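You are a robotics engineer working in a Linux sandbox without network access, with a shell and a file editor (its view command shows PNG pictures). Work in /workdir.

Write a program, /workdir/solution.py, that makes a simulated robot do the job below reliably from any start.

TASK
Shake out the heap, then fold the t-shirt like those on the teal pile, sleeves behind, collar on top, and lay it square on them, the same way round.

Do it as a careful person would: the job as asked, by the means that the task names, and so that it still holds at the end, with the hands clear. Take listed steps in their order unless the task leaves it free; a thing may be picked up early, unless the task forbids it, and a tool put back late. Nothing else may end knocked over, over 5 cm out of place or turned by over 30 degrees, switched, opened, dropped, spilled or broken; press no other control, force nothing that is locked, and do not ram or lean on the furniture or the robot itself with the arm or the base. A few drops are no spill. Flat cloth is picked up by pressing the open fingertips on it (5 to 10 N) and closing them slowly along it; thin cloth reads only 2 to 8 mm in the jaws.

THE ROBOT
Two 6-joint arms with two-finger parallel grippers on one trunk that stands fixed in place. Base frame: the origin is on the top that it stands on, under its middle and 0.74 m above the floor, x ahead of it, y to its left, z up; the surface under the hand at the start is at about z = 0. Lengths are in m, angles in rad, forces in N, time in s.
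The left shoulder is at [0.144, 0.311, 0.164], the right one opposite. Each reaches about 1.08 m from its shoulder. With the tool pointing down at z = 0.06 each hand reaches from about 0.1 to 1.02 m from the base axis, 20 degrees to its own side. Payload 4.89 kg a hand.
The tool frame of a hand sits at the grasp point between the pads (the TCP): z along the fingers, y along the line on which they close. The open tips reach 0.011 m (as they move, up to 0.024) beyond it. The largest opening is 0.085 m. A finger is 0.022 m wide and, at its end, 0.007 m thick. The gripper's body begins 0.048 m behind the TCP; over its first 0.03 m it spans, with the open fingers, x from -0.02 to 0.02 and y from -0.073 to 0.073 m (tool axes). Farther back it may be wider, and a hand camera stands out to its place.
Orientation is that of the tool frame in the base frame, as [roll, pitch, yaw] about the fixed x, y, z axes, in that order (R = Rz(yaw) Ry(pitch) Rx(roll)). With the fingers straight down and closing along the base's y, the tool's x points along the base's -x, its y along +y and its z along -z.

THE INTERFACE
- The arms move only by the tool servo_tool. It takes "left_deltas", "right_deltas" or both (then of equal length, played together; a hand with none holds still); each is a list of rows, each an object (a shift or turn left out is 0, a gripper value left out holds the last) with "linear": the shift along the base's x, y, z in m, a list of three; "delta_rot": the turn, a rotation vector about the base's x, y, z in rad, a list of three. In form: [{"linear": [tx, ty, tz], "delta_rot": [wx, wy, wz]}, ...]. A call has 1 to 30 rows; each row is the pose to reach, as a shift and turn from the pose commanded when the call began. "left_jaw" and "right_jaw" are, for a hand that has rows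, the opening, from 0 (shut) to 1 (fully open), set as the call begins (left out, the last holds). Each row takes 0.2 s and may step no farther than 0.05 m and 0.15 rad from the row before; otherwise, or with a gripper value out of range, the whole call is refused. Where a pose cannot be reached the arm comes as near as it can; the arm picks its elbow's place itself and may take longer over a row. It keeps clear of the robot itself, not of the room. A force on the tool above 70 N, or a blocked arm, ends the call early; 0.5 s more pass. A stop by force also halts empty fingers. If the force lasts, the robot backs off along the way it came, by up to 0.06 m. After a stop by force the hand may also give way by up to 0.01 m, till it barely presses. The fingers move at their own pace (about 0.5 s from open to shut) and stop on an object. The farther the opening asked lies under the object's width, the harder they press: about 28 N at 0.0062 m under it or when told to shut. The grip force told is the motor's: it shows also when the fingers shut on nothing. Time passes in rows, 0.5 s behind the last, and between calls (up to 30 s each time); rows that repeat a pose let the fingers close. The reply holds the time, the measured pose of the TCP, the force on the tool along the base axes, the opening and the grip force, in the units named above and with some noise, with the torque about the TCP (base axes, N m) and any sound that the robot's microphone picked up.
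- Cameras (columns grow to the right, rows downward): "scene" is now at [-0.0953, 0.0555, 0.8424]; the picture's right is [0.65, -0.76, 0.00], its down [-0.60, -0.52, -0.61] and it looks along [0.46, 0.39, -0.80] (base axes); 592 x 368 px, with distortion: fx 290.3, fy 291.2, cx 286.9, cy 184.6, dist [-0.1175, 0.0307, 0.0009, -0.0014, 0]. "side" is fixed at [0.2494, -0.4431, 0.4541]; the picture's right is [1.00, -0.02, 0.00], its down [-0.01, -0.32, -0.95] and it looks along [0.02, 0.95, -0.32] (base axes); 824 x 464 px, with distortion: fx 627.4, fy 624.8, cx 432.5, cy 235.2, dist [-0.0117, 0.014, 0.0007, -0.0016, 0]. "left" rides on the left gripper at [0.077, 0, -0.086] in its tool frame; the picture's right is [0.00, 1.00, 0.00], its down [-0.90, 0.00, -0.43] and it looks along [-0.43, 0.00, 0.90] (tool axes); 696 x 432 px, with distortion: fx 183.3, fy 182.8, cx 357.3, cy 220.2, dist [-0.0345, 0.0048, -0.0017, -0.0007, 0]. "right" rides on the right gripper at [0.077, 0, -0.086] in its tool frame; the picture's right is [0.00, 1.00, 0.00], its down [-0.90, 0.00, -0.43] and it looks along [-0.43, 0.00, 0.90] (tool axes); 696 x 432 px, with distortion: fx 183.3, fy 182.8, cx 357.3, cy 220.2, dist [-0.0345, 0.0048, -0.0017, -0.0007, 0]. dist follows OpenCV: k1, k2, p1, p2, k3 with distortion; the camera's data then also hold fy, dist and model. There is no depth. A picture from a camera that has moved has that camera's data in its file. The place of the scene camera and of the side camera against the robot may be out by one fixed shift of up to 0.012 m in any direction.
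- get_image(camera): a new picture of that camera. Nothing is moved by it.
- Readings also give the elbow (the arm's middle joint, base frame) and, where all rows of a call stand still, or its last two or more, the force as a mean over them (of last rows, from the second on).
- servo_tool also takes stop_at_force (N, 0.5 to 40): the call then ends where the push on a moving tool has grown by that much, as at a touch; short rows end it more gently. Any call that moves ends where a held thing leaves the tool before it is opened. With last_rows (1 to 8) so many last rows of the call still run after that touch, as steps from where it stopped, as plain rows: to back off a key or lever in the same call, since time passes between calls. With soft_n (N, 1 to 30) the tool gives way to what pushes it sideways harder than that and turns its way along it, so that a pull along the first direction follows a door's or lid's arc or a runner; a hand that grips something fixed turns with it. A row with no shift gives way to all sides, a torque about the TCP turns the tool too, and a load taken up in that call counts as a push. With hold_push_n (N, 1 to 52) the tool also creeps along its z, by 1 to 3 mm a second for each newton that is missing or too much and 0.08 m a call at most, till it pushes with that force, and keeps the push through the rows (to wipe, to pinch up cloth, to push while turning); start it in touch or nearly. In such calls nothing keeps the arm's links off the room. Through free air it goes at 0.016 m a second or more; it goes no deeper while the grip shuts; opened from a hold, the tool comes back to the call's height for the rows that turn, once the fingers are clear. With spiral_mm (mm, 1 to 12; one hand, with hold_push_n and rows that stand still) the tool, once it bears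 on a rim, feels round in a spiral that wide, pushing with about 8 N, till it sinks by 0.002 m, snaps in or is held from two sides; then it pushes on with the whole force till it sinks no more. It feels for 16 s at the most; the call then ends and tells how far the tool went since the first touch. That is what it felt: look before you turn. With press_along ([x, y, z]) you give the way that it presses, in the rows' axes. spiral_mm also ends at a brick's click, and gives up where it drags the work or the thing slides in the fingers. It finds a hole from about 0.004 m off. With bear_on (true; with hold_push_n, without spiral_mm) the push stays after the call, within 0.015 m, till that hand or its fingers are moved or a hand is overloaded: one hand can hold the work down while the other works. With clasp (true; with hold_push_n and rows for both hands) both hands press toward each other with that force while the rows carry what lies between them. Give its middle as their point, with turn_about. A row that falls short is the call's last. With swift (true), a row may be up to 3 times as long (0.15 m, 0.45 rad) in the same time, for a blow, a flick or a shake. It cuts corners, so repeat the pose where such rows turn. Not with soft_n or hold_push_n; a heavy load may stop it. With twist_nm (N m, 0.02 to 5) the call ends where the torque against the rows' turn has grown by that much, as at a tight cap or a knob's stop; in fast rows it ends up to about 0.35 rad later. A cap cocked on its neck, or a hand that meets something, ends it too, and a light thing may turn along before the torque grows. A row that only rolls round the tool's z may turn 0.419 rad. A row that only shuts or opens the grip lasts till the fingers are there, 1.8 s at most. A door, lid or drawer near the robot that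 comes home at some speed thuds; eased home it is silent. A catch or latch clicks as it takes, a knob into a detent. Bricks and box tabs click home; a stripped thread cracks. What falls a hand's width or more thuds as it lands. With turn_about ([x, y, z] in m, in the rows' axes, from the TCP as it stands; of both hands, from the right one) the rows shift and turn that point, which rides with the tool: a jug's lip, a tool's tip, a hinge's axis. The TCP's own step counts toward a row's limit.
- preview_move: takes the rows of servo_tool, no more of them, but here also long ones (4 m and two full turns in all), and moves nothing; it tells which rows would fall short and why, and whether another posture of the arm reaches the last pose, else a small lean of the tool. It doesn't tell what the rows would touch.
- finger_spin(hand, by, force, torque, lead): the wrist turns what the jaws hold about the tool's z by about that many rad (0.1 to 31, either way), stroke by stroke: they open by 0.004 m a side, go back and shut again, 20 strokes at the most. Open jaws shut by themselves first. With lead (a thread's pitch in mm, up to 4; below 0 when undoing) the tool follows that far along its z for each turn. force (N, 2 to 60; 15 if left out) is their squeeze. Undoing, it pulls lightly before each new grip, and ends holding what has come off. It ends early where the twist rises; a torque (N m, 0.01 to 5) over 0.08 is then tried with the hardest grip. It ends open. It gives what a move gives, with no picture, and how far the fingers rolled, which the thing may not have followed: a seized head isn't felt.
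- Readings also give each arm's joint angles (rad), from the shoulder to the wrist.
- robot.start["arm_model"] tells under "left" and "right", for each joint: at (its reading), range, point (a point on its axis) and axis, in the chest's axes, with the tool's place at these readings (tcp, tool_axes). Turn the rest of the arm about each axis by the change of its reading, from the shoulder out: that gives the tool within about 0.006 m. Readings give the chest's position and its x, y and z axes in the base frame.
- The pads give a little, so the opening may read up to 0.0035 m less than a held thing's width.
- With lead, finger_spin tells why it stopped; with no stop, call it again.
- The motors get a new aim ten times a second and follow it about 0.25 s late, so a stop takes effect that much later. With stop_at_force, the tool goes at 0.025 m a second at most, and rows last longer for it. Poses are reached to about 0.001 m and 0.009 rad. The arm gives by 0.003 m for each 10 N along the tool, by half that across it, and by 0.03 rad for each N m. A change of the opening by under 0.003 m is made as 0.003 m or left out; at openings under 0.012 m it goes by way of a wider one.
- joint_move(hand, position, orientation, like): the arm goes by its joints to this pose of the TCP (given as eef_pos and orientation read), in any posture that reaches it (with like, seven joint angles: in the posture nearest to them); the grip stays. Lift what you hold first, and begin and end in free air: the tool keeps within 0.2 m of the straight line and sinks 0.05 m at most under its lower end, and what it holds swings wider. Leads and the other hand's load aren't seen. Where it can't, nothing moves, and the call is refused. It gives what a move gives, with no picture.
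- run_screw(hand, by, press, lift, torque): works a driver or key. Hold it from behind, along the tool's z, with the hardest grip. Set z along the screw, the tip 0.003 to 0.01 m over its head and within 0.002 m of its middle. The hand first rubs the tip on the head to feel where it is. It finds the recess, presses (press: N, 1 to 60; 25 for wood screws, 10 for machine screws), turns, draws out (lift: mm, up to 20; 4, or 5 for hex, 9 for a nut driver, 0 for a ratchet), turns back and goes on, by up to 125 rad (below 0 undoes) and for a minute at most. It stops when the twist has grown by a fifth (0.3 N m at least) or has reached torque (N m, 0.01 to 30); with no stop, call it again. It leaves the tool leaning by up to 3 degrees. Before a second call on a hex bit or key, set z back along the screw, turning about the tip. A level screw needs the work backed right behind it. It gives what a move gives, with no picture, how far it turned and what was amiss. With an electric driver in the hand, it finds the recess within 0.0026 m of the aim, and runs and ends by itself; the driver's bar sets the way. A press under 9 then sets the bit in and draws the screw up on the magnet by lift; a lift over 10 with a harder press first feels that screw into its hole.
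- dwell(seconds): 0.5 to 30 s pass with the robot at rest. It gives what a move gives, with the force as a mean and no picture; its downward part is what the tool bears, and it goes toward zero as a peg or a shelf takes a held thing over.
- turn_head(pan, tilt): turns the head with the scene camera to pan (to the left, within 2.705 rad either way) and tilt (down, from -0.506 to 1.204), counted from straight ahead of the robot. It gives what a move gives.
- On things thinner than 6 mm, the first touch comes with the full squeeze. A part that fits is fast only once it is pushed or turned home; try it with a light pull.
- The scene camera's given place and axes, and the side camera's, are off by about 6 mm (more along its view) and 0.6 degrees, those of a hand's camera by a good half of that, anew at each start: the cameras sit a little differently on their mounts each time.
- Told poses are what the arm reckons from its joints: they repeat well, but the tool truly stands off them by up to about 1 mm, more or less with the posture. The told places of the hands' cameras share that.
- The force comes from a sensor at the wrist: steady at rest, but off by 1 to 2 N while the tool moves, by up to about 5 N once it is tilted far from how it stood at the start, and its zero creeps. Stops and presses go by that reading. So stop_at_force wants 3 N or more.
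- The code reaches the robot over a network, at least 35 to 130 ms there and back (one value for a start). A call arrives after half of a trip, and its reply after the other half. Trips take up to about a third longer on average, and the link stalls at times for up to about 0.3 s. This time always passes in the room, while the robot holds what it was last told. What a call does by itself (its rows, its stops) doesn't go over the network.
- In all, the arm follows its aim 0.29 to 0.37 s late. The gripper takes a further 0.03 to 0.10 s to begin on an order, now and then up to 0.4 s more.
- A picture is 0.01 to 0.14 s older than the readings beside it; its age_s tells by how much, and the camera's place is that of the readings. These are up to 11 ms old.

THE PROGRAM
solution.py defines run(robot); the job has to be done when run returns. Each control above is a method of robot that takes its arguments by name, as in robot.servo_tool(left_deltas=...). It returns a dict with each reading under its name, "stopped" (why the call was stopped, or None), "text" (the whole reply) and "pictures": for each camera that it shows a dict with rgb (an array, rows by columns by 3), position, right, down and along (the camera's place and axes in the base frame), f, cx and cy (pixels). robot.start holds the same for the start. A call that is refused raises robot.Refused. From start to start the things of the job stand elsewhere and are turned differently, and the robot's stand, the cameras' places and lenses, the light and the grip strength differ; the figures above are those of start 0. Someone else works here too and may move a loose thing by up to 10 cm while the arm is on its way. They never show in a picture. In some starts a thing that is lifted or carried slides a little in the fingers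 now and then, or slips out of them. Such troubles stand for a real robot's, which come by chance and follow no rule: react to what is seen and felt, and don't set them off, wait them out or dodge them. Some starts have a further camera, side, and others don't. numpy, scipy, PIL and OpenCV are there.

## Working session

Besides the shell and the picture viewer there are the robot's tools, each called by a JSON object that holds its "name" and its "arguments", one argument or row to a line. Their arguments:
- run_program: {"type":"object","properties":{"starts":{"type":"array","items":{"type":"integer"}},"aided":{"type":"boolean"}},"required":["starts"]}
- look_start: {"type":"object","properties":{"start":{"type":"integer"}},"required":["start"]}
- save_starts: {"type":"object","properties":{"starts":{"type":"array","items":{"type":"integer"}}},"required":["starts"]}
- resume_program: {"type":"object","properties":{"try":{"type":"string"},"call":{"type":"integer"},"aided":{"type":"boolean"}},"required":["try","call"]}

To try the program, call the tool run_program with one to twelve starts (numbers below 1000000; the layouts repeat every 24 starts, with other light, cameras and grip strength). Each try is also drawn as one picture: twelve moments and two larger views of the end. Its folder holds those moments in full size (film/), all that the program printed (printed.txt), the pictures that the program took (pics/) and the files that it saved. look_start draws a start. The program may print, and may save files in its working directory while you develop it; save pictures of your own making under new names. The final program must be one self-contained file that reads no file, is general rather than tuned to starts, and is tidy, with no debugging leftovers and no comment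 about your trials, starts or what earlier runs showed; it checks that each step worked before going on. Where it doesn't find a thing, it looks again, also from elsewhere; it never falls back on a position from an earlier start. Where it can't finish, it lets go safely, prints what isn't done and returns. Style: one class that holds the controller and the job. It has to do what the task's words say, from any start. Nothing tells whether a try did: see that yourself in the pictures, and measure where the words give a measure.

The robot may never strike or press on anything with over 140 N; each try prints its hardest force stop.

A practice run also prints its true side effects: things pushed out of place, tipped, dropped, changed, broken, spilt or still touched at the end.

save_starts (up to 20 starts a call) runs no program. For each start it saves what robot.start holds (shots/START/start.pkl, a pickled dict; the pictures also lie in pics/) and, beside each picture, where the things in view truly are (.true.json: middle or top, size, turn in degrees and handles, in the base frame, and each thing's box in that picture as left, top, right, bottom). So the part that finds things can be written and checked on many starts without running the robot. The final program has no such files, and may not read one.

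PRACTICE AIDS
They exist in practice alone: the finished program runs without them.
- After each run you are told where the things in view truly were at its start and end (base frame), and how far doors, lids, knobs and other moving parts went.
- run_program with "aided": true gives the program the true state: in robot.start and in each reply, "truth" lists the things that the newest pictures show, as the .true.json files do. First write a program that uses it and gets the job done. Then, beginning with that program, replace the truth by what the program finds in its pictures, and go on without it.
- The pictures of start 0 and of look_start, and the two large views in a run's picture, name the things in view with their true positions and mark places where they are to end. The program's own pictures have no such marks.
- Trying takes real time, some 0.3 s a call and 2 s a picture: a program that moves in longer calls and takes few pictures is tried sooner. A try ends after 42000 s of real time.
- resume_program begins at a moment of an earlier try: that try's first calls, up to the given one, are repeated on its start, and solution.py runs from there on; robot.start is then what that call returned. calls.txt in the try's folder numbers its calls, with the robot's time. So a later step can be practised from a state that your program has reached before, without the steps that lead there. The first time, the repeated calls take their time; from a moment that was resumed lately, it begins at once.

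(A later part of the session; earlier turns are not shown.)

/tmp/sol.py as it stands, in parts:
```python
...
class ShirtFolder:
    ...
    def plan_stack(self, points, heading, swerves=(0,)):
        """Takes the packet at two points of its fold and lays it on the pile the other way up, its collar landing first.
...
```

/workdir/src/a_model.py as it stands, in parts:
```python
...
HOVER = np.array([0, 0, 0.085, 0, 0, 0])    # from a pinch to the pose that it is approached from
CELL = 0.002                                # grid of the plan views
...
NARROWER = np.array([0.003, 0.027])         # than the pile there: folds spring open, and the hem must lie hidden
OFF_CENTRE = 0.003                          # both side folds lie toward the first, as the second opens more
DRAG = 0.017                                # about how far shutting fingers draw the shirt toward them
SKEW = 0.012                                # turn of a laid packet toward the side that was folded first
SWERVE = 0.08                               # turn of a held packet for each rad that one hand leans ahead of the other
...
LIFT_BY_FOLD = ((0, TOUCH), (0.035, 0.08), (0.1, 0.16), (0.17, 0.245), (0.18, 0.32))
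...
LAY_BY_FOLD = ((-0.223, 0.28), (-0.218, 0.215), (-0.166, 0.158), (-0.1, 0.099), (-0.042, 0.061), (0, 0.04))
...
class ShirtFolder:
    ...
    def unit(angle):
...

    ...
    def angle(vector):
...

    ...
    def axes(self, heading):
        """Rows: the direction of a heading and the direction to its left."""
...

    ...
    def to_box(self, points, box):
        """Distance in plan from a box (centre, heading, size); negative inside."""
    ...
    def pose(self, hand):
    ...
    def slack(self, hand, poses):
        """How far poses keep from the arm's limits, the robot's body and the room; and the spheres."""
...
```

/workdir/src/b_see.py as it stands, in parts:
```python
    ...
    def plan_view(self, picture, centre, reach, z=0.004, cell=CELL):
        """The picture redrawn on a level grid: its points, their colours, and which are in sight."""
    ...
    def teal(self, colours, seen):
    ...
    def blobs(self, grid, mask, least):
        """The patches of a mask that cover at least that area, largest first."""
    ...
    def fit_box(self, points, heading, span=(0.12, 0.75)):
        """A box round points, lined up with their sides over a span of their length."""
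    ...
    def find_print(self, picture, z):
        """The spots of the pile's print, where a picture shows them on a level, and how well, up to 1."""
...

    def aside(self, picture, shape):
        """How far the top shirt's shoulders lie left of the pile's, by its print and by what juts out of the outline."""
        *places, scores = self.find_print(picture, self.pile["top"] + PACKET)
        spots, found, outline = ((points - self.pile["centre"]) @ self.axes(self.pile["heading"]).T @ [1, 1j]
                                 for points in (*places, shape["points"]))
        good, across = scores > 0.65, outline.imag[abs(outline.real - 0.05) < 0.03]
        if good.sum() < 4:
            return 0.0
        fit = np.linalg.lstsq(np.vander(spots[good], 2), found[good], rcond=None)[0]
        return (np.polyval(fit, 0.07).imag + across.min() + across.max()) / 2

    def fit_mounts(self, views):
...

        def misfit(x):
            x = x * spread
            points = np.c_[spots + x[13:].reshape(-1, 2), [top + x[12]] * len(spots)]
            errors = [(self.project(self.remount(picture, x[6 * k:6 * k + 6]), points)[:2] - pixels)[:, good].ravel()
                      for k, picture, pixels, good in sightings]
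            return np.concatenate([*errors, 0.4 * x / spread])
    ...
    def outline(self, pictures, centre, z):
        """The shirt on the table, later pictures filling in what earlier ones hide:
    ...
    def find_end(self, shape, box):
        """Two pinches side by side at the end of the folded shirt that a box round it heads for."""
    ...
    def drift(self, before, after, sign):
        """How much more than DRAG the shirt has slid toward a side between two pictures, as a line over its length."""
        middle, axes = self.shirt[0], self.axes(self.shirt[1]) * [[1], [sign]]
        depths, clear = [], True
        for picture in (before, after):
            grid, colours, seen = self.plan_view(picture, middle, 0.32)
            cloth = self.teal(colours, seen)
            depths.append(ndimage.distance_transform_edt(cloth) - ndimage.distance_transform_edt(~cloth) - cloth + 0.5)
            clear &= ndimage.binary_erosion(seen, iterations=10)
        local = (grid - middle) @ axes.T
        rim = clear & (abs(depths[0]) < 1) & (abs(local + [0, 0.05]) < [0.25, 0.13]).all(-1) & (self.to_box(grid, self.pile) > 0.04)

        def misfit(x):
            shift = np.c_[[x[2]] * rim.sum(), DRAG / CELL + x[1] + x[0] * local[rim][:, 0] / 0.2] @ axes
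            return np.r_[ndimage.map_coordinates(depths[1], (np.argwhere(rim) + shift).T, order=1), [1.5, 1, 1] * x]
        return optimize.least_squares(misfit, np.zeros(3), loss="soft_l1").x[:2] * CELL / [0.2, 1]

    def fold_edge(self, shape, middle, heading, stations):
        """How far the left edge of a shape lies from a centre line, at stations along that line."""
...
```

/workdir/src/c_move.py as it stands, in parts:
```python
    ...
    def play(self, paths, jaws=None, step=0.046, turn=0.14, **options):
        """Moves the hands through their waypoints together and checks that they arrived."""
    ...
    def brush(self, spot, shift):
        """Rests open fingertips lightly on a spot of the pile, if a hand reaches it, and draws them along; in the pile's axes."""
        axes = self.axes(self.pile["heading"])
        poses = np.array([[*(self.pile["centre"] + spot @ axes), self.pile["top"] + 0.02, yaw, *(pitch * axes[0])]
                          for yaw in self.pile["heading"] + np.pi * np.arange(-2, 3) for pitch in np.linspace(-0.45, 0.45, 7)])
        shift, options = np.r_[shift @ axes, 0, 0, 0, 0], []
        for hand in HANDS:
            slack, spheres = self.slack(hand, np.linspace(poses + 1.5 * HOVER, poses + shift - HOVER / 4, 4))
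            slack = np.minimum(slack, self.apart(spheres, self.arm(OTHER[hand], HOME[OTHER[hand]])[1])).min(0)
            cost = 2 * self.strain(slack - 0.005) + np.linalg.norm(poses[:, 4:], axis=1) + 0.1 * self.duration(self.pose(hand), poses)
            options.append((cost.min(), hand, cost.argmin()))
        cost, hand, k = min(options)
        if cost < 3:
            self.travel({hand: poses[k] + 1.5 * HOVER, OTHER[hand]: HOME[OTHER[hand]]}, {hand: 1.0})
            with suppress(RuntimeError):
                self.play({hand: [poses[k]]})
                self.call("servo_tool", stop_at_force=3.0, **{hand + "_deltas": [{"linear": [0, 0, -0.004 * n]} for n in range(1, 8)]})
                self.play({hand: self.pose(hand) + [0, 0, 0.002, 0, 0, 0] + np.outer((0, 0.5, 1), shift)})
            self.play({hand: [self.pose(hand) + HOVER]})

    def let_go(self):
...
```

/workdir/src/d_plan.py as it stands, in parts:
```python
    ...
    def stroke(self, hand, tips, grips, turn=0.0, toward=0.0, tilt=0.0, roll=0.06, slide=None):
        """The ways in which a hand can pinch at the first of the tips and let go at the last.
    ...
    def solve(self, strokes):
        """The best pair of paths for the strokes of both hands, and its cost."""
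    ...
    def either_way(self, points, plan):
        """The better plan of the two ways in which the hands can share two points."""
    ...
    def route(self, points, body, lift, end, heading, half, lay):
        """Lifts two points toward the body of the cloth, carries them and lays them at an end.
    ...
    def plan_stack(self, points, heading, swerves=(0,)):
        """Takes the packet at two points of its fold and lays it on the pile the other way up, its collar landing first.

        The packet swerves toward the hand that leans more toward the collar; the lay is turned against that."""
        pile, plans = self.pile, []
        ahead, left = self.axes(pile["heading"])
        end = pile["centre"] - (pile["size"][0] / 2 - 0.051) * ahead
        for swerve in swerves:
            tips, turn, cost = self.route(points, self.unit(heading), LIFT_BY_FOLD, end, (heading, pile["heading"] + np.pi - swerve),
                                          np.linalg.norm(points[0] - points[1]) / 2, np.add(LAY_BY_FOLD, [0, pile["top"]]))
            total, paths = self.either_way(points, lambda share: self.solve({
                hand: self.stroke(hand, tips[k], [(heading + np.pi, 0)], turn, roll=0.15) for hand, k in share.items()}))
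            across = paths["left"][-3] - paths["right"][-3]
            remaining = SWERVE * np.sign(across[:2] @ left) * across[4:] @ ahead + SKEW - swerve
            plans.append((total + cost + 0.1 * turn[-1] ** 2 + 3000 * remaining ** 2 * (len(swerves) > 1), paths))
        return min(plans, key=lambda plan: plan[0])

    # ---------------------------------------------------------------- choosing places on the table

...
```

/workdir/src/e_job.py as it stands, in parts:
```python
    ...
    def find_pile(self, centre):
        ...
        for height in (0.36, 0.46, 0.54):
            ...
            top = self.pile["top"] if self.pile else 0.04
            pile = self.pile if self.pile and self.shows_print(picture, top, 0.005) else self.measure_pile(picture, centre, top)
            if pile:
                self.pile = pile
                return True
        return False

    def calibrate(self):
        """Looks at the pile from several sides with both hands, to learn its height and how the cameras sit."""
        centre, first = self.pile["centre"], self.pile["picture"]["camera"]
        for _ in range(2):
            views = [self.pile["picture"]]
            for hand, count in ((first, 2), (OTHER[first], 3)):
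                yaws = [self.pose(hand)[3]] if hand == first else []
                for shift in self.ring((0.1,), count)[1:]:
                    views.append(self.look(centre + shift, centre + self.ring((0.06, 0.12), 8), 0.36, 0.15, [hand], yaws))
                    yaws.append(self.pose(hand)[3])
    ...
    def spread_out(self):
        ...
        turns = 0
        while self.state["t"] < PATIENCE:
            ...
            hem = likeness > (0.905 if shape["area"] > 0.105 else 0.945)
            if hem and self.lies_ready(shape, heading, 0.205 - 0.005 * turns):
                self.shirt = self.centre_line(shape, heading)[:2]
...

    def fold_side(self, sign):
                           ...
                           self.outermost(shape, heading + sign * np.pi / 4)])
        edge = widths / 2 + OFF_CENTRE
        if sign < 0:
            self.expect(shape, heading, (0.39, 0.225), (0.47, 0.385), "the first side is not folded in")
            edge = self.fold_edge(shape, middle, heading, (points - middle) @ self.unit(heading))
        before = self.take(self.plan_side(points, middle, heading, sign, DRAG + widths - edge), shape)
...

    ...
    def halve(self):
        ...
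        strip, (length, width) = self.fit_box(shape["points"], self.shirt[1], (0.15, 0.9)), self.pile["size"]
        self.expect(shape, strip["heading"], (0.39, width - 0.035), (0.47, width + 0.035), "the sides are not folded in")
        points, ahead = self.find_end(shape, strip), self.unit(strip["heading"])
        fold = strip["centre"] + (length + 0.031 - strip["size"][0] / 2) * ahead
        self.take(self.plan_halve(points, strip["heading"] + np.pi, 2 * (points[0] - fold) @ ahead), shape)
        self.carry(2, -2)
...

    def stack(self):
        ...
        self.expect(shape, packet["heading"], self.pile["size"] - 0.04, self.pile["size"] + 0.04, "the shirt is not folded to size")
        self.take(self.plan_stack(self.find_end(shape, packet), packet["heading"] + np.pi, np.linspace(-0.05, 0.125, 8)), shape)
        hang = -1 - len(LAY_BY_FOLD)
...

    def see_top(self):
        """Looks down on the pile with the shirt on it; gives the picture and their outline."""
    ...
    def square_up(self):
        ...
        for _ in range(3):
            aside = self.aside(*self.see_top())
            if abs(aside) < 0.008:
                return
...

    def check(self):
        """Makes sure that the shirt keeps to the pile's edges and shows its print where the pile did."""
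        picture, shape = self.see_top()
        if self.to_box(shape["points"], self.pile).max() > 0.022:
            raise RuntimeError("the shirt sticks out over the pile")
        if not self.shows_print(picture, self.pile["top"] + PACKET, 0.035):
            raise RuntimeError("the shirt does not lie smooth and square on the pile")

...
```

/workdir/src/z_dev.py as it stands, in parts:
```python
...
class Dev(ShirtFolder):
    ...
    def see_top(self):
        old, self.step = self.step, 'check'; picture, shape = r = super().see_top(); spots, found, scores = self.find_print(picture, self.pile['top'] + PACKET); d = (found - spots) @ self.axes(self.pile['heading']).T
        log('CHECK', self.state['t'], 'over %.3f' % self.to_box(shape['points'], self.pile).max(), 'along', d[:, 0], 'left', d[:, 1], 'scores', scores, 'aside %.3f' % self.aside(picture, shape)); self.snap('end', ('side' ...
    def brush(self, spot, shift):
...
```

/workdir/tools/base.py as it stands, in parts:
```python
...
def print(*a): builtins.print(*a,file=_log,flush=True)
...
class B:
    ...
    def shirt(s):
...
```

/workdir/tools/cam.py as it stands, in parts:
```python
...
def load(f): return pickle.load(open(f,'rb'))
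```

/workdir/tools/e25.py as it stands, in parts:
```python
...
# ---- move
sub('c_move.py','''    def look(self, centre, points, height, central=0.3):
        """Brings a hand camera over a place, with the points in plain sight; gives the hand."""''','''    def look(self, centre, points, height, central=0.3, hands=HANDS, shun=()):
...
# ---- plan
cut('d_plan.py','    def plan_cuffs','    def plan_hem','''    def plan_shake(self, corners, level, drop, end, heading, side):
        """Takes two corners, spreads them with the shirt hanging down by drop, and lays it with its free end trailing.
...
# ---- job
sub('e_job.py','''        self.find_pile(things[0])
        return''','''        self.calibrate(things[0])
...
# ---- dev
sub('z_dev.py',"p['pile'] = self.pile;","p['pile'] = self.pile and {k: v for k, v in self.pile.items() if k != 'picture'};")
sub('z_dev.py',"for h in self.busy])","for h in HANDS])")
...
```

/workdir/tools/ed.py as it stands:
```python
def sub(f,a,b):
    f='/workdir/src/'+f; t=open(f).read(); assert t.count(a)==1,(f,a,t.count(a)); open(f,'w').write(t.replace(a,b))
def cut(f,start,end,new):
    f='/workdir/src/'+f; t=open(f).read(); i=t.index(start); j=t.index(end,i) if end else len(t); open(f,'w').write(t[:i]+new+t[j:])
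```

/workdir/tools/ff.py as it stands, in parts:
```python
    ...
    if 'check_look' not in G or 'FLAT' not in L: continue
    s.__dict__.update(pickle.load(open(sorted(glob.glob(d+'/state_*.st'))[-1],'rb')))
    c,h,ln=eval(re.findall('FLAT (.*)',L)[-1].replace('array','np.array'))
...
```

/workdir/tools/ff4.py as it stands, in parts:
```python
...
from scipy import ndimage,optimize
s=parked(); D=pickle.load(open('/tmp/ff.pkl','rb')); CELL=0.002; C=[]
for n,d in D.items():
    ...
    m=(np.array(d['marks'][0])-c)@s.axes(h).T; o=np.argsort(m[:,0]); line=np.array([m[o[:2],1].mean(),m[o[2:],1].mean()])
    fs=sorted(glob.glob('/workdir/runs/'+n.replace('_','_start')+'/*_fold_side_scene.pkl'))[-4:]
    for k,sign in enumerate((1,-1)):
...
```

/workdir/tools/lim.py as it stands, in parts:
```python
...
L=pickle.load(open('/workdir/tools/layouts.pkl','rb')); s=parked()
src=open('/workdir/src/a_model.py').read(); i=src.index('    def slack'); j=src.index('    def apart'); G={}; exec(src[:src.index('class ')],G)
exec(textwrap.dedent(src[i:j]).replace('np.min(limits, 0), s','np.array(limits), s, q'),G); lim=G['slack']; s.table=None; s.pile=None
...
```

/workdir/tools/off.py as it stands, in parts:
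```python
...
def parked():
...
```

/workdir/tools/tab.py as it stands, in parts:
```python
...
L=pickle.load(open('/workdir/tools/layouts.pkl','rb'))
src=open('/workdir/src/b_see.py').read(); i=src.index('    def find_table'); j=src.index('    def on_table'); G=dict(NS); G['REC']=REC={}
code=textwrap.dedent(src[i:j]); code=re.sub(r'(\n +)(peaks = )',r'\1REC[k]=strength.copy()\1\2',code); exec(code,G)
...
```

```bash
cd /workdir && cat > tools/e1.py <<'E'
from ed import *
sub('a_model.py','''SKEW = 0.012 ''','''SLEW = 0.022                                # and how far they turn it, as the hem follows more than the sleeve
SKEW = 0.012 ''')
sub('a_model.py','OFF_CENTRE = 0.003 ','OFF_CENTRE = 0.002 ')
sub('e_job.py','widths / 2 + OFF_CENTRE','widths / 2 - OFF_CENTRE')
sub('b_see.py','''> 0.04)

        def misfit(x):
            shift''','''> 0.04)
        usual = np.array([0.2 * SLEW / CELL, 0, 0])

        def misfit(x):
            shift''')
sub('b_see.py','[1.5, 1, 1] * x]','[10, 1, 1] * (x - usual)]')
sub('b_see.py','optimize.least_squares(misfit, np.zeros(3), loss="soft_l1")','optimize.least_squares(misfit, usual, loss="soft_l1")')
E
tools/py tools/e1.py; cat > tools/sp.py <<'E'
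from off import *
import re
s=parked(); D=pickle.load(open('/tmp/ff.pkl','rb'))
for n in sys.argv[1].split(','):
    d=D[n]; dd='/workdir/runs/'+n.replace('_','_start'); s.__dict__.update(pickle.load(open(sorted(glob.glob(dd+'/state_*.st'))[-1],'rb')))
    shape=d['S']['packet']; packet=s.fit_box(shape['points'],d['h'],(0.25,0.88)); pts=s.find_end(shape,packet); print(n,s.place,s.pile['centre'],s.pile['heading'])
    for sw in np.linspace(-0.05,0.125,8):
        c,P=s.plan_stack(pts,packet['heading']+np.pi,(sw,)); ahead,left=s.axes(s.pile['heading']); ac=P['left'][-3]-P['right'][-3]
        print('%.3f cost %.1f rem %.3f'%(sw,c,0.08*np.sign(ac[:2]@left)*ac[4:]@ahead+0.012-sw),[s.slack(h,P[h])[0].round(3)[-8:] for h in P],P['left'][-3],P['right'][-3])
E
tools/py tools/sp.py 045_1212; for d in runs/04[1235]*; do echo $(basename $d) L$(( ${d##*start} % 24 )) $(grep PLACE $d/log.txt | cut -c7-30) $(grep "PLAN halve" $d/log.txt | tail -1| awk '{print $4}') $(grep -A2 "PLAN stack" $d/log.txt | tail -3 | awk '{print (NR==1? $4 : $(NF-3) " " $(NF-1) " " $NF)}') $(sed -n '/STEP stack/,$p' $d/log.txt | grep -m1 CHECK | awk '{print "over", $4, "aside", $NF}'); done
```

```text
045_1212 (array([0.4 , 0.08]), np.float64(1.1780972450961675)) [ 0.115 -0.184] 0.23100973982640888
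-0.050 cost 3.7 rem 0.126 [array([0.103, 0.103, 0.075, 0.049, 0.049, 0.018, 0.049, 0.049]), array([0.112, 0.112, 0.081, 0.04 , 0.016, 0.003, 0.031, 0.064])] [ 0.04  -0.137  0.077 -1.29   0.625  0.522] [ 0.076 -0.259  0.077  1.852 -0.153  0.339]
-0.025 cost 3.8 rem 0.101 [array([0.103, 0.103, 0.075, 0.075, 0.049, 0.019, 0.049, 0.049]), array([0.112, 0.112, 0.08 , 0.036, 0.013, 0.002, 0.03 , 0.064])] [ 0.042 -0.136  0.077 -1.315  0.626  0.519] [ 0.074 -0.259  0.077  1.827 -0.152  0.335]
-0.000 cost 3.8 rem 0.076 [array([0.103, 0.103, 0.075, 0.075, 0.049, 0.021, 0.049, 0.049]), array([0.112, 0.112, 0.079, 0.031, 0.023, 0.001, 0.029, 0.064])] [ 0.044 -0.136  0.077 -1.34   0.627  0.515] [ 0.073 -0.26   0.077  1.802 -0.151  0.331]
0.025 cost 4.1 rem -0.082 [array([0.04 , 0.072, 0.068, 0.064, 0.049, 0.029, 0.038, 0.057]), array([0.108, 0.108, 0.096, 0.065, 0.016, 0.01 , 0.013, 0.026])] [ 0.071 -0.26   0.077 -1.365  0.827  0.031] [ 0.045 -0.136  0.077 -1.365 -0.053  0.031]
0.050 cost 4.0 rem -0.107 [array([0.036, 0.068, 0.068, 0.064, 0.048, 0.026, 0.038, 0.057]), array([0.109, 0.108, 0.095, 0.064, 0.019, 0.011, 0.015, 0.028])] [ 0.069 -0.26   0.077 -1.39   0.828  0.027] [ 0.047 -0.135  0.077 -1.39  -0.052  0.027]
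0.075 cost 4.0 rem -0.132 [array([0.031, 0.064, 0.068, 0.064, 0.047, 0.024, 0.037, 0.057]), array([0.109, 0.109, 0.093, 0.063, 0.023, 0.013, 0.017, 0.031])] [ 0.068 -0.26   0.077 -1.415  0.828  0.023] [ 0.048 -0.135  0.077 -1.415 -0.052  0.023]
0.100 cost 4.0 rem -0.157 [array([0.027, 0.059, 0.068, 0.064, 0.046, 0.022, 0.037, 0.057]), array([0.11 , 0.11 , 0.092, 0.061, 0.026, 0.015, 0.019, 0.033])] [ 0.066 -0.261  0.077 -1.44   0.829  0.02 ] [ 0.05  -0.135  0.077 -1.44  -0.051  0.02 ]
0.125 cost 4.0 rem -0.182 [array([0.022, 0.055, 0.068, 0.064, 0.045, 0.02 , 0.037, 0.057]), array([0.111, 0.11 , 0.09 , 0.06 , 0.029, 0.018, 0.022, 0.036])] [ 0.065 -0.261  0.077 -1.465  0.829  0.016] [ 0.051 -0.135  0.077 -1.465 -0.051  0.016]
041_start1152 L0 [0.34 0.08] -1.18 cpu 12 1.9 5.6 61 0.29 0.35 61 0.20 0.53 over 0.014 aside -0.006
041_start1153 L1 [0.34 0.08] -1.18 cpu 14 1.6 4.3 68 0.29 0.80 68 0.29 0.34 over 0.010 aside -0.004
041_start1155 L3 [ 0.32 -0.15] 2.58 cpu 2 2.8 3.3 20 0.64 0.27 20 0.29 0.23 over 0.023 aside -0.016
041_start1156 L4 [ 0.4 -0.02] -1.18 cpu 1.3 4.8 70 0.20 0.59 70 0.29 0.80 over 0.015 aside 0.014
041_start1158 L6 [0.34 0.1 ] 1.05 cpu 147 1.4 5.2 -63 0.20 0.79 -63 0.40 0.57 over 0.026 aside -0.021
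041_start1160 L8 [0.36 0. ] -1.05 cpu 17 1.4 3.7 56 0.29 0.53 56 0.20 0.32 over 0.018 aside -0.010
041_start1161 L9 [ 0.35 -0.24] -1.27 cpu 11.2 5.4 -99 0.14 0.25 -99 0.52 0.45 over 0.010 aside -0.000
041_start1162 L10 [0.4 0.04] 1.05 cpu 68 1.2 3.4 -72 0.20 0.52 -72 0.29 0.31 over 0.009 aside 0.007
041_start1166 L14 [0.36 0.02] -1.31 cpu 13 1.0 3.9 62 0.29 0.57 62 0.20 0.31 over 0.011 aside -0.004
041_start1169 L17 [0.36 0.02] -0.92 cpu 13 1.3 4.3 44 0.20 0.53 44 0.29 0.57 over 0.016 aside -0.012
041_start1171 L19 [0.34 0.08] -1.31 cpu 15 2.7 4.2 69 0.20 0.57 69 0.29 0.27 over 0.026 aside -0.010
041_start1172 L20 [ 0.42 -0.04] -1.18 cpu 1.2 2.9 37 0.29 0.48 37 0.20 0.28 over 0.015 aside -0.012
042_start1154 L2 [0.36 0.08] -1.18 cpu 16 1.4 4.3 51 0.29 0.52 51 0.29 0.56 over 0.016 aside -0.009
042_start1157 L5 [ 0.5 -0.28] -1.62 cpu 6.8 3.3 -54 0.29 0.47 -54 0.40 0.23 over 0.017 aside 0.015
042_start1159 L7 [0.32 0.07] -1.26 cpu 33 1.9 4.5 78 0.20 0.57 78 0.29 0.53 over 0.015 aside -0.005
042_start1163 L11 [0.4 0.02] -1.18 cpu 17 1.3 3.8 67 0.29 0.54 67 0.20 0.33 over 0.015 aside 0.012
042_start1164 L12 [0.39 0.02] -1.13 cpu 34 1.2 8.9 82 0.29 0.28 82 0.20 1.08 over 0.013 aside -0.001
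042_start1165 L13 [ 0.32 -0.13] 2.62 cpu 3 2.8 3.0 26 0.52 0.25 26 0.20 0.25 over 0.012 aside 0.005
042_start1167 L15 [ 0.5 -0.3] -1.57 cpu 35 31.1
042_start1168 L16 [ 0.31 -0.14] 2.62 cpu 3 3.1 3.1 13 0.52 0.28 13 0.20 0.22 over 0.013 aside 0.012
042_start1170 L18 [0.36 0.08] -1.31 cpu 17 2.2 3.5 62 0.29 0.52 62 0.29 0.31 over 0.010 aside 0.005
042_start1173 L21 [ 0.3 -0.15] 2.75 cpu 3 4.0 4.9 15 0.64 0.26 15 0.20 0.24 over 0.009 aside 0.013
042_start1174 L22 [ 0.33 -0.14] 2.58 cpu 2 2.4 2.7 13 0.52 0.19 13 0.20 0.21 over 0.006 aside 0.010
042_start1175 L23 [ 0.35 -0.22] -1.18 cpu 5.8 6.5 -102 0.14 0.30 -102 0.67 0.37 over 0.017 aside 0.003
043_start1179 L3 [ 0.32 -0.14] 2.62 cpu 4 2.9 3.4 23 0.64 0.27 23 0.29 0.23 over 0.013 aside -0.006
043_start1181 L5
043_start1182 L6 [0.36 0.02] -1.31 cpu 34 1.6 4.8 72 0.20 0.53 72 0.29 0.58 over 0.012 aside -0.006
043_start1183 L7 [0.34 0.05] -1.18 cpu 55 2.4 4.4 75 0.29 0.57 75 0.29 0.53 over 0.011 aside 0.011
043_start1185 L9 [ 0.33 -0.23] -1.32 cpu 6.2 6.4 -110 0.07 0.32 -110 0.67 0.34 over 0.020 aside 0.016
043_start1189 L13 [ 0.32 -0.16] 2.62 cpu 1 3.1 4.0 28 0.64 0.25 28 0.20 0.25 over 0.012 aside -0.001
043_start1190 L14 [0.34 0.06] -1.44 cpu 36 2.6 4.5 76 0.29 0.57 76 0.29 0.27 over 0.014 aside 0.004
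043_start1191 L15 [ 0.5 -0.27] -1.66 cpu 5.9 3.0 -14 0.29 0.49 -14 0.40 0.20 over 0.012 aside 0.018
043_start1192 L16 [ 0.32 -0.14] 2.62 cpu 3 2.8 2.5 13 0.52 0.18 13 0.20 0.30 over 0.012 aside 0.009
043_start1195 L19 [0.36 0.08] -1.31 cpu 33 2.6 4.1 66 0.29 0.57 66 0.29 0.27 over 0.007 aside 0.013
043_start1197 L21 [ 0.34 -0.15] 2.75 cpu 5 3.7 3.7 16 0.52 0.16 16 0.20 0.24 over 0.010 aside 0.003
043_start1199 L23 [ 0.36 -0.23] -1.26 cpu 13.8 5.7 -88 0.26 0.30 -88 0.40 0.37 over 0.015 aside -0.002
045_start1200 L0 [0.34 0.06] -1.44 cpu 38 3.0 4.9 70 0.29 0.35 70 0.29 0.53 over 0.010 aside 0.008
045_start1201 L1 [0.36 0.02] -1.31 cpu 37 1.5 3.9 76 0.29 0.80 76 0.20 0.34 over 0.010 aside 0.002
045_start1202 L2 [0.4 0.06] -1.05 cpu 15 1.0 3.5 45 0.20 0.52 45 0.29 0.56 over 0.009 aside 0.012
045_start1204 L4 [ 0.38 -0.02] 1.05 cpu 3 1.2 5.1 -58 0.29 0.59 -58 0.20 0.80 over 0.016 aside 0.018
045_start1205 L5 [ 0.5 -0.27] -1.57 cpu 5.6 3.2 -57 0.29 0.27 -57 0.40 0.42 over 0.010 aside 0.018
045_start1208 L8 [0.36 0.1 ] -1.31 cpu 37 2.7 3.9 67 0.20 0.53 67 0.29 0.32 over 0.015 aside 0.000
045_start1209 L9 [ 0.34 -0.23] -1.27 cpu 5.7 5.3 -110 0.14 0.32 -110 0.64 0.34 over 0.020 aside -0.007
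045_start1210 L10 [0.4 0.02] -1.18 cpu 17 0.9 3.4 56 0.20 0.52 56 0.29 0.31 over 0.017 aside 0.006
045_start1211 L11 [0.38 0.06] -1.05 cpu 15 1.4 4.2 58 0.29 0.54 58 0.29 0.33 over 0.012 aside -0.004
045_start1212 L12 [0.4 0.08] 1.18 cpu 228 1.3 21.1 -57 0.20 0.81 -57 0.29 0.36 over 0.022 aside 0.024
045_start1217 L17 [0.38 0.06] -1.05 cpu 37 1.5 4.3 54 0.29 0.53 54 0.29 0.57 over 0.015 aside -0.000
045_start1223 L23 [ 0.33 -0.22] -1.05 cpu 5.3 10.1 -111 0.64 0.28 -111 0.20 0.57 over 0.023 aside 0.023
```

```bash
cd /workdir && cat > tools/e1.py <<'E'
from ed import *
cut('d_plan.py','        pile, plans = self.pile, []','    # ---------------------------------------------------------------- choosing places','''        pile = self.pile
        ahead, left = self.axes(pile["heading"])
        end = pile["centre"] - (pile["size"][0] / 2 - 0.051) * ahead

        def plan(swerve, share):
            tips, turn, cost = self.route(points, self.unit(heading), LIFT_BY_FOLD, end, (heading, pile["heading"] + np.pi - swerve),
                                          np.linalg.norm(points[0] - points[1]) / 2, np.add(LAY_BY_FOLD, [0, pile["top"]]))
            total, paths = self.solve({hand: self.stroke(hand, tips[k], [(heading + np.pi, 0)], turn, roll=0.15)
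                                       for hand, k in share.items()})
            across = paths["left"][-3] - paths["right"][-3]
            remaining = SWERVE * np.sign(across[:2] @ left) * across[4:] @ ahead + SKEW - swerve
            return total + cost + 0.1 * turn[-1] ** 2 + 3000 * remaining ** 2 * (len(swerves) > 1), paths
        return min((self.either_way(points, partial(plan, swerve)) for swerve in swerves), key=lambda found: found[0])

''')
sub('e_job.py','np.linspace(-0.05, 0.125, 8)','np.linspace(-0.075, 0.125, 9)')
E
tools/py tools/e1.py; cat > tools/jut.py <<'E'
from off import *
from scipy import ndimage,stats
s=parked(); D=pickle.load(open('/tmp/ff.pkl','rb'))
def jut(shape,h):
    q=shape['points']@s.axes(h).T; xs=np.arange(q[:,0].min()+0.02,q[:,0].max()-0.02,0.005); r=[]
    for sg in (1,-1):
        e=np.array([(sg*q[abs(q[:,0]-x)<0.003,1]).max() for x in xs]); r.append((e-np.polyval(tuple(stats.siegelslopes(e,xs)),xs)).max())
    return max(r)
def step(shape,h,k=4):
    q=shape['points']@s.axes(h).T; xs=np.arange(q[:,0].min()+0.005,q[:,0].max()-0.005,0.005); r=[]
    for sg in (1,-1):
        e=np.array([(sg*q[abs(q[:,0]-x)<0.003,1]).max() for x in xs]); r.append((e-ndimage.grey_opening(e,k,mode='nearest')).max())
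    return max(r)
def dent(shape,h):
    q=shape['points']@s.axes(h).T; xs=np.arange(q[:,0].min()+0.025,q[:,0].max()-0.06,0.005); r=[]
    for sg in (1,-1):
        e=np.array([(sg*q[abs(q[:,0]-x)<0.003,1]).max() for x in xs]); r.append(max(((e[:-2*k]+e[2*k:])/2-e[k:-k]).max() for k in range(1,8)))
    return max(r)
for n,d in D.items():
    p=d['top']; s.pile=P=d['pile']; grid,col,seen=s.plan_view(p,P['centre'],0.3,P['top']+0.015); top=s.shape(grid,ndimage.binary_fill_holes(s.blobs(grid,ndimage.binary_opening(s.teal(col,seen)),0.02)[0]))
    X=[(d['S']['strip'],d['h']),(d['S']['packet'],d['h']),(top,P['heading']+np.pi)]
    *pl,sc=s.find_print(p,P['top']+0.03); a,b=((x-P['centre'])@s.axes(P['heading']).T@[1,1j] for x in pl); fit=np.linalg.lstsq(np.vander(a,2),b,rcond=None)[0]
    o=(top['points']-P['centre'])@s.axes(P['heading']).T@[1,1j]; o=(o-fit[1])/fit[0]*abs(fit[0])
    print(n,'jut %2.0f %2.0f %2.0f  open %2.0f %2.0f %2.0f dent %2.0f %2.0f %2.0f'%tuple(1000*np.r_[[jut(*x) for x in X],[step(*x,14) for x in X],[dent(*x) for x in X]]),'over %.0f'%(1000*s.to_box(top['points'],P).max()),'turn %4.1f half %.0f %.0f'%(np.degrees(np.angle(fit[0])),1000*o.imag.max(),-1000*o.imag.min()),'score %.2f'%sc.min())
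E
tools/py tools/jut.py
```

```text
041_1152 jut  2  3  5  open  3  2  4 dent  2  1  4 over 13 turn -1.3 half 89 104 score 0.80
041_1153 jut  2  2  6  open  1  2 10 dent  1  1  2 over 11 turn -2.1 half 93 88 score 0.89
041_1155 jut  3  4  6  open  5  7  8 dent  4  5  3 over 19 turn  2.3 half 96 113 score 0.85
041_1156 jut  4  1  2  open  6  3  3 dent  2  1  1 over 11 turn -0.3 half 101 84 score 0.86
041_1158 jut  3  2  7  open  5  3 12 dent  3  2  4 over 25 turn  2.7 half 89 120 score 0.82
041_1160 jut  2  4  6  open  5  5  7 dent  4  5  3 over 10 turn -0.6 half 95 102 score 0.89
041_1161 jut  4  4  5  open  5  8  4 dent  2  3  2 over 13 turn -2.2 half 99 98 score 0.90
041_1162 jut  2  3  7  open  2  3  8 dent  1  1  3 over 9 turn  5.0 half 84 114 score 0.82
041_1166 jut  2  2  3  open  3  3  4 dent  2  2  3 over 12 turn  0.0 half 99 98 score 0.88
041_1169 jut  3  2  2  open  2  3  3 dent  2  1  1 over 14 turn  0.4 half 93 101 score 0.93
041_1171 jut  3  2  4  open  4  4  7 dent  3  3  2 over 14 turn  2.0 half 85 116 score 0.80
041_1172 jut  4  5  2  open  2  5  5 dent  2  2  1 over 9 turn  0.6 half 88 102 score 0.87
042_1154 jut  2  3  4  open  2  5  7 dent  1  1  3 over 14 turn  2.8 half 87 112 score 0.86
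042_1157 jut  4  2  4  open  2  3 10 dent  3  3  1 over 14 turn  0.3 half 96 90 score 0.88
042_1159 jut  3  2  3  open  2  3  5 dent  3  1  2 over 14 turn -1.6 half 89 108 score 0.89
042_1163 jut  3  2  3  open  2  2  6 dent  1  1  2 over 15 turn  2.5 half 93 106 score 0.87
042_1164 jut  4  4  3  open  6  5  4 dent  3  1  1 over 13 turn  0.9 half 92 97 score 0.89
042_1165 jut  4  3  4  open  4  3  5 dent  1  2  3 over 12 turn  4.2 half 88 114 score 0.89
042_1168 jut  5  2  2  open  4  5  8 dent  3  1  2 over 12 turn  0.8 half 93 96 score 0.87
042_1170 jut  2  2  2  open  3  3  4 dent  2  2  2 over 10 turn  4.3 half 84 106 score 0.83
042_1173 jut  2  3  3  open  3  4  3 dent  1  2  2 over 10 turn  2.2 half 87 99 score 0.93
042_1174 jut  5  2  2  open  1  4  4 dent  1  1  2 over 7 turn  1.1 half 91 89 score 0.92
042_1175 jut  4  3  4  open  2  3  4 dent  2  2  2 over 14 turn -0.4 half 97 85 score 0.92
043_1179 jut  4  2  2  open  3  3  5 dent  2  1  2 over 13 turn  2.7 half 96 104 score 0.90
043_1182 jut  4  1  2  open  2  2  4 dent  3  1  3 over 10 turn  1.4 half 85 105 score 0.90
043_1183 jut  1  2  2  open  4  3  3 dent  3  2  1 over 8 turn  3.2 half 87 100 score 0.90
043_1185 jut  2  2 12  open  2  5 37 dent  1  2  6 over 18 turn  1.0 half 87 118 score 0.91
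043_1189 jut  3  3  2  open  5  6  4 dent  3  3  2 over 12 turn  3.2 half 94 102 score 0.89
043_1190 jut  2  2  2  open  4  2  3 dent  6  1  1 over 12 turn  1.4 half 89 107 score 0.91
043_1191 jut  2  2  8  open  4  3  5 dent  4  2  3 over 13 turn -0.0 half 89 97 score 0.87
043_1192 jut  2  2  1  open  2  3  4 dent  2  1  2 over 17 turn  3.2 half 83 116 score 0.83
043_1195 jut  2  3  2  open  2  4  6 dent  1  1  2 over 8 turn  1.0 half 85 101 score 0.81
043_1197 jut  5  5  3  open  4  4  5 dent  3  3  5 over 12 turn  3.0 half 87 99 score 0.92
043_1199 jut  4  2  8  open  7  7  4 dent  3  3  7 over 13 turn  0.2 half 88 105 score 0.94
045_1200 jut  2  2  1  open  2  4 34 dent  2  1 12 over 10 turn  4.0 half 74 120 score 0.86
045_1201 jut  1  2  4  open  2  3  3 dent  1  1  2 over 10 turn  0.8 half 87 108 score 0.91
045_1202 jut  4  3  3  open  2  5  6 dent  2  1  2 over 18 turn  1.6 half 83 119 score 0.89
045_1204 jut  3  2  5  open  2  3  4 dent  3  1  2 over 10 turn  1.7 half 93 103 score 0.93
045_1205 jut  3  3  3  open  2  3  6 dent  2  4  1 over 10 turn  2.7 half 86 106 score 0.86
045_1208 jut 14 20 15  open 15 15 22 dent 10 12  8 over 21 turn  6.8 half 84 131 score 0.75
045_1209 jut  3  2  4  open  6  6 37 dent  5  4  3 over 20 turn -0.3 half 88 110 score 0.86
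045_1210 jut  3  2  2  open  2  3 38 dent  1  2  3 over 16 turn  4.3 half 75 130 score 0.84
045_1211 jut  3  1  3  open  3  2  8 dent  2  1  3 over 12 turn -0.5 half 88 104 score 0.92
045_1212 jut  3  2  8  open  2  4 11 dent  2  1  6 over 17 turn  3.9 half 111 88 score 0.81
045_1217 jut  2  2  3  open  1  3  3 dent  2  1  1 over 13 turn  1.2 half 85 109 score 0.93
045_1223 jut  3  3  6  open  3  6 37 dent  2  1  5 over 13 turn -0.6 half 87 113 score 0.78
```

```bash
cd /workdir && for d in runs/04[01235]*; do echo $(basename $d) $(grep -E "^(STEP (shake_out|turn_over|take_off)|AMISS|FAIL|INJECT)" $d/log.txt | sed -E 's/STEP (.).*/\1/; s/AMISS .*float64\((0\....).*/[\1]/; s/FAIL.*/F/; s/INJECT.*/I/') "t=$(grep -E '^    [a-z]' $d/log.txt | tail -1 | awk '{print $4}')" $(grep -E "ENOUGH|DONE check" $d/log.txt); done
```

```text
040_start1128 t s F F F s s s t t t [0.224] t=332.5 ENOUGH spread
040_start1131 t s s t t t [0.230] t=286.8 ENOUGH spread
040_start1133 t s I F F F s s t t t t s t=499.0 ENOUGH shake_out
040_start1134 t s s s s s t t t [0.196] t=390.4 ENOUGH spread
040_start1136 t s t I F F F s s t t t [0.232] t=328.2 ENOUGH spread
040_start1137 t s t I F F F s s t t [0.244] t=332.3 ENOUGH spread
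040_start1138 t s t t [0.255] t=162.1 ENOUGH spread
040_start1141 t s t t [0.213] t=216.6 ENOUGH spread
040_start1144 t s F F F s s [0.219] t=183.1 ENOUGH spread
040_start1145 t s I F F F s s s s s s t [0.250] t=352.0 ENOUGH spread
040_start1146 t s t [0.222] F F t s F F t s F F t s F F t s F F t s s s [0.196] t=486.0 ENOUGH spread
040_start1151 t s t t t t s s t t=531.0 ENOUGH turn_over
041_start1152 t s t [0.236] t=234.3 DONE check
041_start1153 t s t [0.222] t=253.4 DONE check
041_start1155 t s t [0.195] t=248.4 DONE check
041_start1156 t s t [0.197] F F t s s s s s s t t [0.210] F t=645.4 DONE check
041_start1158 t s t [0.195] t=285.2 DONE check
041_start1160 t s t [0.202] t=254.3 DONE check
041_start1161 t s t [0.189] t t [0.215] t=347.5 DONE check
041_start1162 t s t [0.220] t=242.8 DONE check
041_start1166 t s t [0.224] t=258.3 DONE check
041_start1169 t s t [0.240] t=250.6 DONE check
041_start1171 t s t [0.176] t t [0.182] t=332.9 DONE check
041_start1172 t s t [0.215] t=230.5 DONE check
042_start1154 t s t [0.195] t t [0.226] t=330.6 DONE check
042_start1157 t s t [0.213] t=258.0 DONE check
042_start1159 t s t [0.207] t=250.7 DONE check
042_start1163 t s t [0.250] t=257.2 DONE check
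042_start1164 t s t [0.227] t=239.2 DONE check
042_start1165 t s t [0.223] t=253.6 DONE check
042_start1167 t s t [0.237] F F t s s s s s t [0.184] t=509.3 ENOUGH turn_over
042_start1168 t s t [0.236] t=255.2 DONE check
042_start1170 t s t [0.205] t=243.7 DONE check
042_start1173 t s t [0.185] t t [0.202] t=326.6 DONE check
042_start1174 t s t [0.192] t t [0.247] t=335.2 DONE check
042_start1175 t s t [0.246] t=244.1 DONE check
043_start1179 t s t [0.235] t=248.1 DONE check
043_start1181 F F t=23.2
043_start1182 t s t [0.229] t=254.6 DONE check
043_start1183 t s t [0.242] t=252.0 DONE check
043_start1185 t s t [0.225] t=264.6 DONE check
043_start1189 t s t [0.226] t=246.1 DONE check
043_start1190 t s t [0.211] t=260.6 DONE check
043_start1191 t s t [0.237] t=274.3 DONE check
043_start1192 t s t [0.227] t=254.9 DONE check
043_start1195 t s t [0.246] F t=298.7 DONE check
043_start1197 t s t [0.246] t=247.3 DONE check
043_start1199 t s t [0.212] t=258.6 DONE check
045_start1200 t s t [0.247] t=254.3 DONE check
045_start1201 t s t [0.250] t=270.7 DONE check
045_start1202 t s t [0.227] t=262.3 DONE check
045_start1204 t s t [0.247] t=263.1 DONE check
045_start1205 t s t [0.242] t=265.1 DONE check
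045_start1208 t s t [0.207] t=283.8 DONE check
045_start1209 t s t [0.200] t=265.6 DONE check
045_start1210 t s t [0.220] t=263.2 DONE check
045_start1211 t s t [0.230] t=261.0 DONE check
045_start1212 t s t [0.239] t=270.8 DONE check
045_start1217 t s t [0.234] t=251.8 DONE check
045_start1223 t s t [0.249] t=285.1 DONE check
```

```bash
cd /workdir && grep -B14 -A3 FAIL runs/043_start1195/log.txt | cut -c1-220; grep FAIL runs/041_start1156/log.txt; grep -n "def fold_edge" -A8 src/b_see.py
```

```text
    servo_tool 6 t 269.7 real 2 L [ 0.42   0.45   0.4    0.001  0.    -0.004] [0.5, 0.0, 0.0] 0.0293 R [ 0.056 -0.126  0.27   1.001 -0.003 -0.002] [0.3, -0.1, 0.5] 0.0848 
CHECK 269.7 over 0.010 along [ 0.006  0.005  0.008 -0.001  0.008] left [0.01  0.    0.008 0.008 0.012] scores [0.896 0.79  0.964 0.886 0.973] aside 0.013
BRUSH (0.055, np.float64(0.006418215445558026)) (0, np.float64(-0.017836430891116053))
    servo_tool 9 t 272.6 real 2 L [ 0.42   0.45   0.4    0.001  0.    -0.004] [0.0, -0.4, -0.2] 0.0293 R [ 0.069 -0.185  0.184  3.12   0.299 -0.013] [0.9, 0.3, 0.2] 0.0848 
    servo_tool 3 t 273.9 real 5 L [ 0.42   0.45   0.4    0.001  0.    -0.004] [0.6, 0.1, -0.1] 0.0293 R [ 0.069 -0.186  0.057  3.118  0.302 -0.001] [1.1, 0.7, 0.2] 0.0848 
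    servo_tool 7 t 275.9 real 27 L [ 0.42   0.45   0.4    0.001  0.    -0.004] [0.4, 0.0, -0.1] 0.0293 R [ 0.07  -0.185  0.038  3.118  0.298 -0.001] [1.5, 0.5, 1.2] 0.0852 stopped in row 7 (right hand): the force on the 
    servo_tool 3 t 277.6 real 24 L [ 0.42   0.45   0.4    0.001  0.    -0.004] [0.2, -0.1, -0.4] 0.0293 R [ 0.069 -0.202  0.039  3.117  0.299 -0.002] [1.6, 1.8, 0.2] 0.0848 
    servo_tool 2 t 278.7 real 14 L [ 0.42   0.45   0.4    0.001  0.    -0.004] [0.2, -0.3, 0.0] 0.0293 R [ 0.069 -0.203  0.124  3.117  0.296 -0.002] [0.9, 0.7, -0.7] 0.0848 
    servo_tool 3 t 279.7 real 2 L [ 0.42   0.45   0.4    0.001  0.    -0.004] [0.9, 0.1, 0.4] 0.0293 R [ 0.057 -0.204  0.139  3.155  0.27  -0.002] [1.0, 0.8, -0.4] 0.0848 
    servo_tool 3 t 280.7 real 1 L [ 0.42   0.45   0.4    0.001  0.    -0.004] [0.7, -0.2, 0.1] 0.0293 R [ 0.057 -0.204  0.139  3.155  0.272  0.   ] [0.9, 1.1, -0.6] 0.0848 
    servo_tool 12 t 281.6 real 1 L [ 0.42   0.45   0.4    0.001  0.    -0.004] [0.7, 0.1, 0.4] 0.0293 R [ 0.057 -0.204  0.139  3.155  0.272  0.   ] [1.0, 0.8, -0.2] 0.0848 
    servo_tool 3 t 282.5 real 1 L [ 0.42   0.45   0.4    0.001  0.    -0.004] [0.8, -0.4, 0.1] 0.0293 R [ 0.057 -0.204  0.139  3.155  0.272  0.   ] [1.0, 0.9, -0.5] 0.0848 
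    servo_tool 12 t 283.4 real 1 L [ 0.42   0.45   0.4    0.001  0.    -0.004] [0.7, 0.0, 0.2] 0.0293 R [ 0.057 -0.204  0.139  3.155  0.272  0.   ] [1.0, 1.0, -0.4] 0.0848 
    servo_tool 3 t 284.5 real 1 L [ 0.42   0.45   0.4    0.001  0.    -0.004] [0.7, 0.0, 0.0] 0.0293 R [ 0.057 -0.204  0.139  3.155  0.272  0.   ] [0.9, 0.9, -0.3] 0.0848 
FAIL square_up 284.5 the hands found no way to their goals
STEP let_go 284.5 ()
    servo_tool 5 t 286.4 real 2 L [ 0.419  0.45   0.484  0.001  0.    -0.004] [0.4, -0.5, -0.1] 0.0424 R [ 0.057 -0.204  0.223  3.155  0.269 -0.002] [0.8, 0.9, -0.7] 0.0428 
DONE let_go 286.4 
FAIL fold_side 170.7 the first side is not folded in
FAIL fold_side 174.2 the first side is not folded in
FAIL fold_side 547.4 the first side is not folded in
370:    def fold_edge(self, shape, middle, heading, stations):
371-        """How far the left edge of a shape lies from a centre line, at stations along that line."""
372-        local = (shape["points"] - middle) @ self.axes(heading).T
373-        along = np.linspace(local[:, 0].min() + 0.08, local[:, 0].max() - 0.06, 12)
374-        edge = [local[abs(local[:, 0] - s) < 0.005, 1].max() for s in along]
375-        return np.polyval(tuple(stats.siegelslopes(edge, along)), stations)
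```

```bash
cd /workdir && cat > tools/e1.py <<'E'
from ed import *
cut('b_see.py','    def fold_edge',None,'''    def left_edge(self, shape, middle, heading, ends):
        """A shape's left edge as a straight line over a centre line, leaving out its ends, and how far cloth juts out of it."""
        local = (shape["points"] - middle) @ self.axes(heading).T
        along = np.arange(local[:, 0].min() + ends[0], local[:, 0].max() - ends[1], 0.005)
        edge = np.array([local[abs(local[:, 0] - s) < 0.004, 1].max() for s in along])
        line = tuple(stats.siegelslopes(edge, along))
        return line, (edge - np.polyval(line, along)).max()

    def ragged(self, shape, box):
        """Whether a sleeve or a layer juts out of either side of the folded shirt."""
        return any(self.left_edge(shape, box["centre"], box["heading"] + turn, (0.02, 0.02))[1] > 0.012 for turn in (0, np.pi))
''')
sub('e_job.py','edge = self.fold_edge(shape, middle, heading, (points - middle) @ self.unit(heading))','edge = np.polyval(self.left_edge(shape, middle, heading, (0.08, 0.06))[0], (points - middle) @ self.unit(heading))')
sub('b_see.py','''    def aside(self, picture, shape):
        """How far the top shirt's shoulders lie left of the pile's, by its print and by what juts out of the outline."""''','''    def shoulders(self, picture, shape):
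        """How far left of the pile's centre line the top shirt's collar lies, by its print, and the outline's middle there."""''')
sub('b_see.py','''            return 0.0
        fit = np.linalg.lstsq''','''            return 0.0, 0.0
        fit = np.linalg.lstsq''')
sub('b_see.py','return (np.polyval(fit, 0.07).imag + across.min() + across.max()) / 2','return np.polyval(fit, 0.07).imag, (across.min() + across.max()) / 2')
sub('e_job.py','''            aside = self.aside(*self.see_top())
''','''            collar, middle = self.shoulders(*self.see_top())
            aside = collar / 2 + middle
''')
sub('e_job.py','''        """Makes sure that the shirt keeps to the pile's edges and shows its print where the pile did."""
        picture, shape = self.see_top()
        if self.to_box(shape["points"], self.pile).max() > 0.022:
            raise RuntimeError("the shirt sticks out over the pile")
''','''        """Makes sure that the shirt keeps to the pile's edges and shows its collar and print where the pile did."""
        picture, shape = self.see_top()
        if self.to_box(shape["points"], self.pile).max() > 0.022 or self.ragged(shape, self.pile):
            raise RuntimeError("the shirt sticks out over the pile")
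        if np.ptp(self.shoulders(picture, shape)) > 0.025:
            raise RuntimeError("the collar is not in the middle")
''')
sub('e_job.py','''"the sides are not folded in")
''','''"the sides are not folded in")
        if self.ragged(shape, strip):
            raise RuntimeError("a sleeve is not folded in")
''')
sub('e_job.py','0.205 - 0.005 * turns','0.217 - 0.007 * turns')
sub('c_move.py','''            self.play({hand: [self.pose(hand) + HOVER]})
''','''            self.play({hand: [self.pose(hand) + HOVER, poses[k] + 1.5 * HOVER]})
''')
sub('z_dev.py',"'aside %.3f' % self.aside(picture, shape)","'collar %.3f middle %.3f' % self.shoulders(picture, shape)")
E
tools/py tools/e1.py; sed -i 's/s.fold_edge(\(d\[.S.\]\[.[a-z]*.\]\),c,\(h\|h+np.pi\),\(-\?np.array(\[-0.1,0.19\])\))/np.polyval(s.left_edge(\1,c,\2,(.08,.06))[0],\3)/g' tools/ff[234].py; cat > tools/t1.py <<'E'
from off import *
from scipy import ndimage
s=parked(); D=pickle.load(open('/tmp/ff.pkl','rb'))
for n,d in D.items():
    p=d['top']; s.pile=P=d['pile']; s.look=lambda *a:p
    strip=s.fit_box(d['S']['strip']['points'],d['h'],(0.15,0.9))
    if s.ragged(d['S']['strip'],strip): print(n,'strip ragged')
    try: s.check()
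    except RuntimeError as e: print(n,e,s.shoulders(*s.see_top()))
E
tools/py tools/t1.py;  tools/py tools/ff3.py | tail -22 | head -3
```

```text
041_1158 the shirt sticks out over the pile (np.float64(0.00624537620052356), np.float64(-0.012673543500868335))
043_1185 the shirt sticks out over the pile (np.float64(0.0118351284456835), np.float64(-0.003472872314166889))
045_1200 the collar is not in the middle (np.float64(0.024389367543472134), np.float64(-0.0038980028425684987))
045_1208 strip ragged
045_1208 the shirt sticks out over the pile (np.float64(0.025834477949010844), np.float64(-0.006139735072673291))
045_1210 the collar is not in the middle (np.float64(0.027486523104426952), np.float64(-0.00586591126523725))
045_1223 pinch 213 drift  10  -6 slid  13  19 own-line -29 -43 | pinch 210 drift  19  12 slid  20   9 width 184 164
[205.397  14.348  19.848  12.243  21.786 -21.849 -19.865 190.753  18.109  19.848  15.451  17.513 175.243 159.854]
[15.782  3.49   6.122  3.564  3.318  4.071  7.176 21.058  4.171  4.329  5.821  5.188  5.83   5.362]
```

```bash
cd /workdir && for d in $(grep -l -E "FAIL injected|sticks out|smooth and square" runs/03*/log.txt | xargs -n1 dirname); do echo $(basename $d) $(grep -E "^(STEP (shake_out|turn_over|stack|halve)|AMISS|FAIL|INJECT)" $d/log.txt | sed -E 's/STEP (..).*/\1/; s/AMISS .*float64\((0\....).*/[\1]/; s/FAIL.*/F/; s/INJECT.*/I/') "t=$(grep -E '^    [a-z]' $d/log.txt | tail -1 | awk '{print $4}')" $(grep -E "ENOUGH|DONE check" $d/log.txt); done; ls runs | cut -c1-3 | uniq -c | tail -14; grep -l "STEP take_off" runs/03[5-8]*/log.txt
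```

```text
034_start1068 sh tu [0.219] ha st F F t=222.4 ENOUGH shake_out
039_start1122 sh tu [0.247] ha st F F sh sh sh tu sh sh sh t=554.0 ENOUGH shake_out
      1 032
      1 033
     12 034
      1 035
      1 036
      1 037
     12 038
     12 039
     12 040
     12 041
     12 042
     12 043
     12 044
     12 045
runs/038_start1081/log.txt
runs/038_start1082/log.txt
runs/038_start1084/log.txt
runs/038_start1085/log.txt
runs/038_start1087/log.txt
runs/038_start1089/log.txt
runs/038_start1091/log.txt
runs/038_start1092/log.txt
runs/038_start1093/log.txt
runs/038_start1094/log.txt
runs/038_start1095/log.txt
runs/038_start1102/log.txt
```

```bash
cd /workdir && tools/py tools/seq.py 039 1122 260 7; O=b tools/py tools/seq.py 040 1133,1134,1145,1146,1151,1136 200 9
```

```text
(no output)
```

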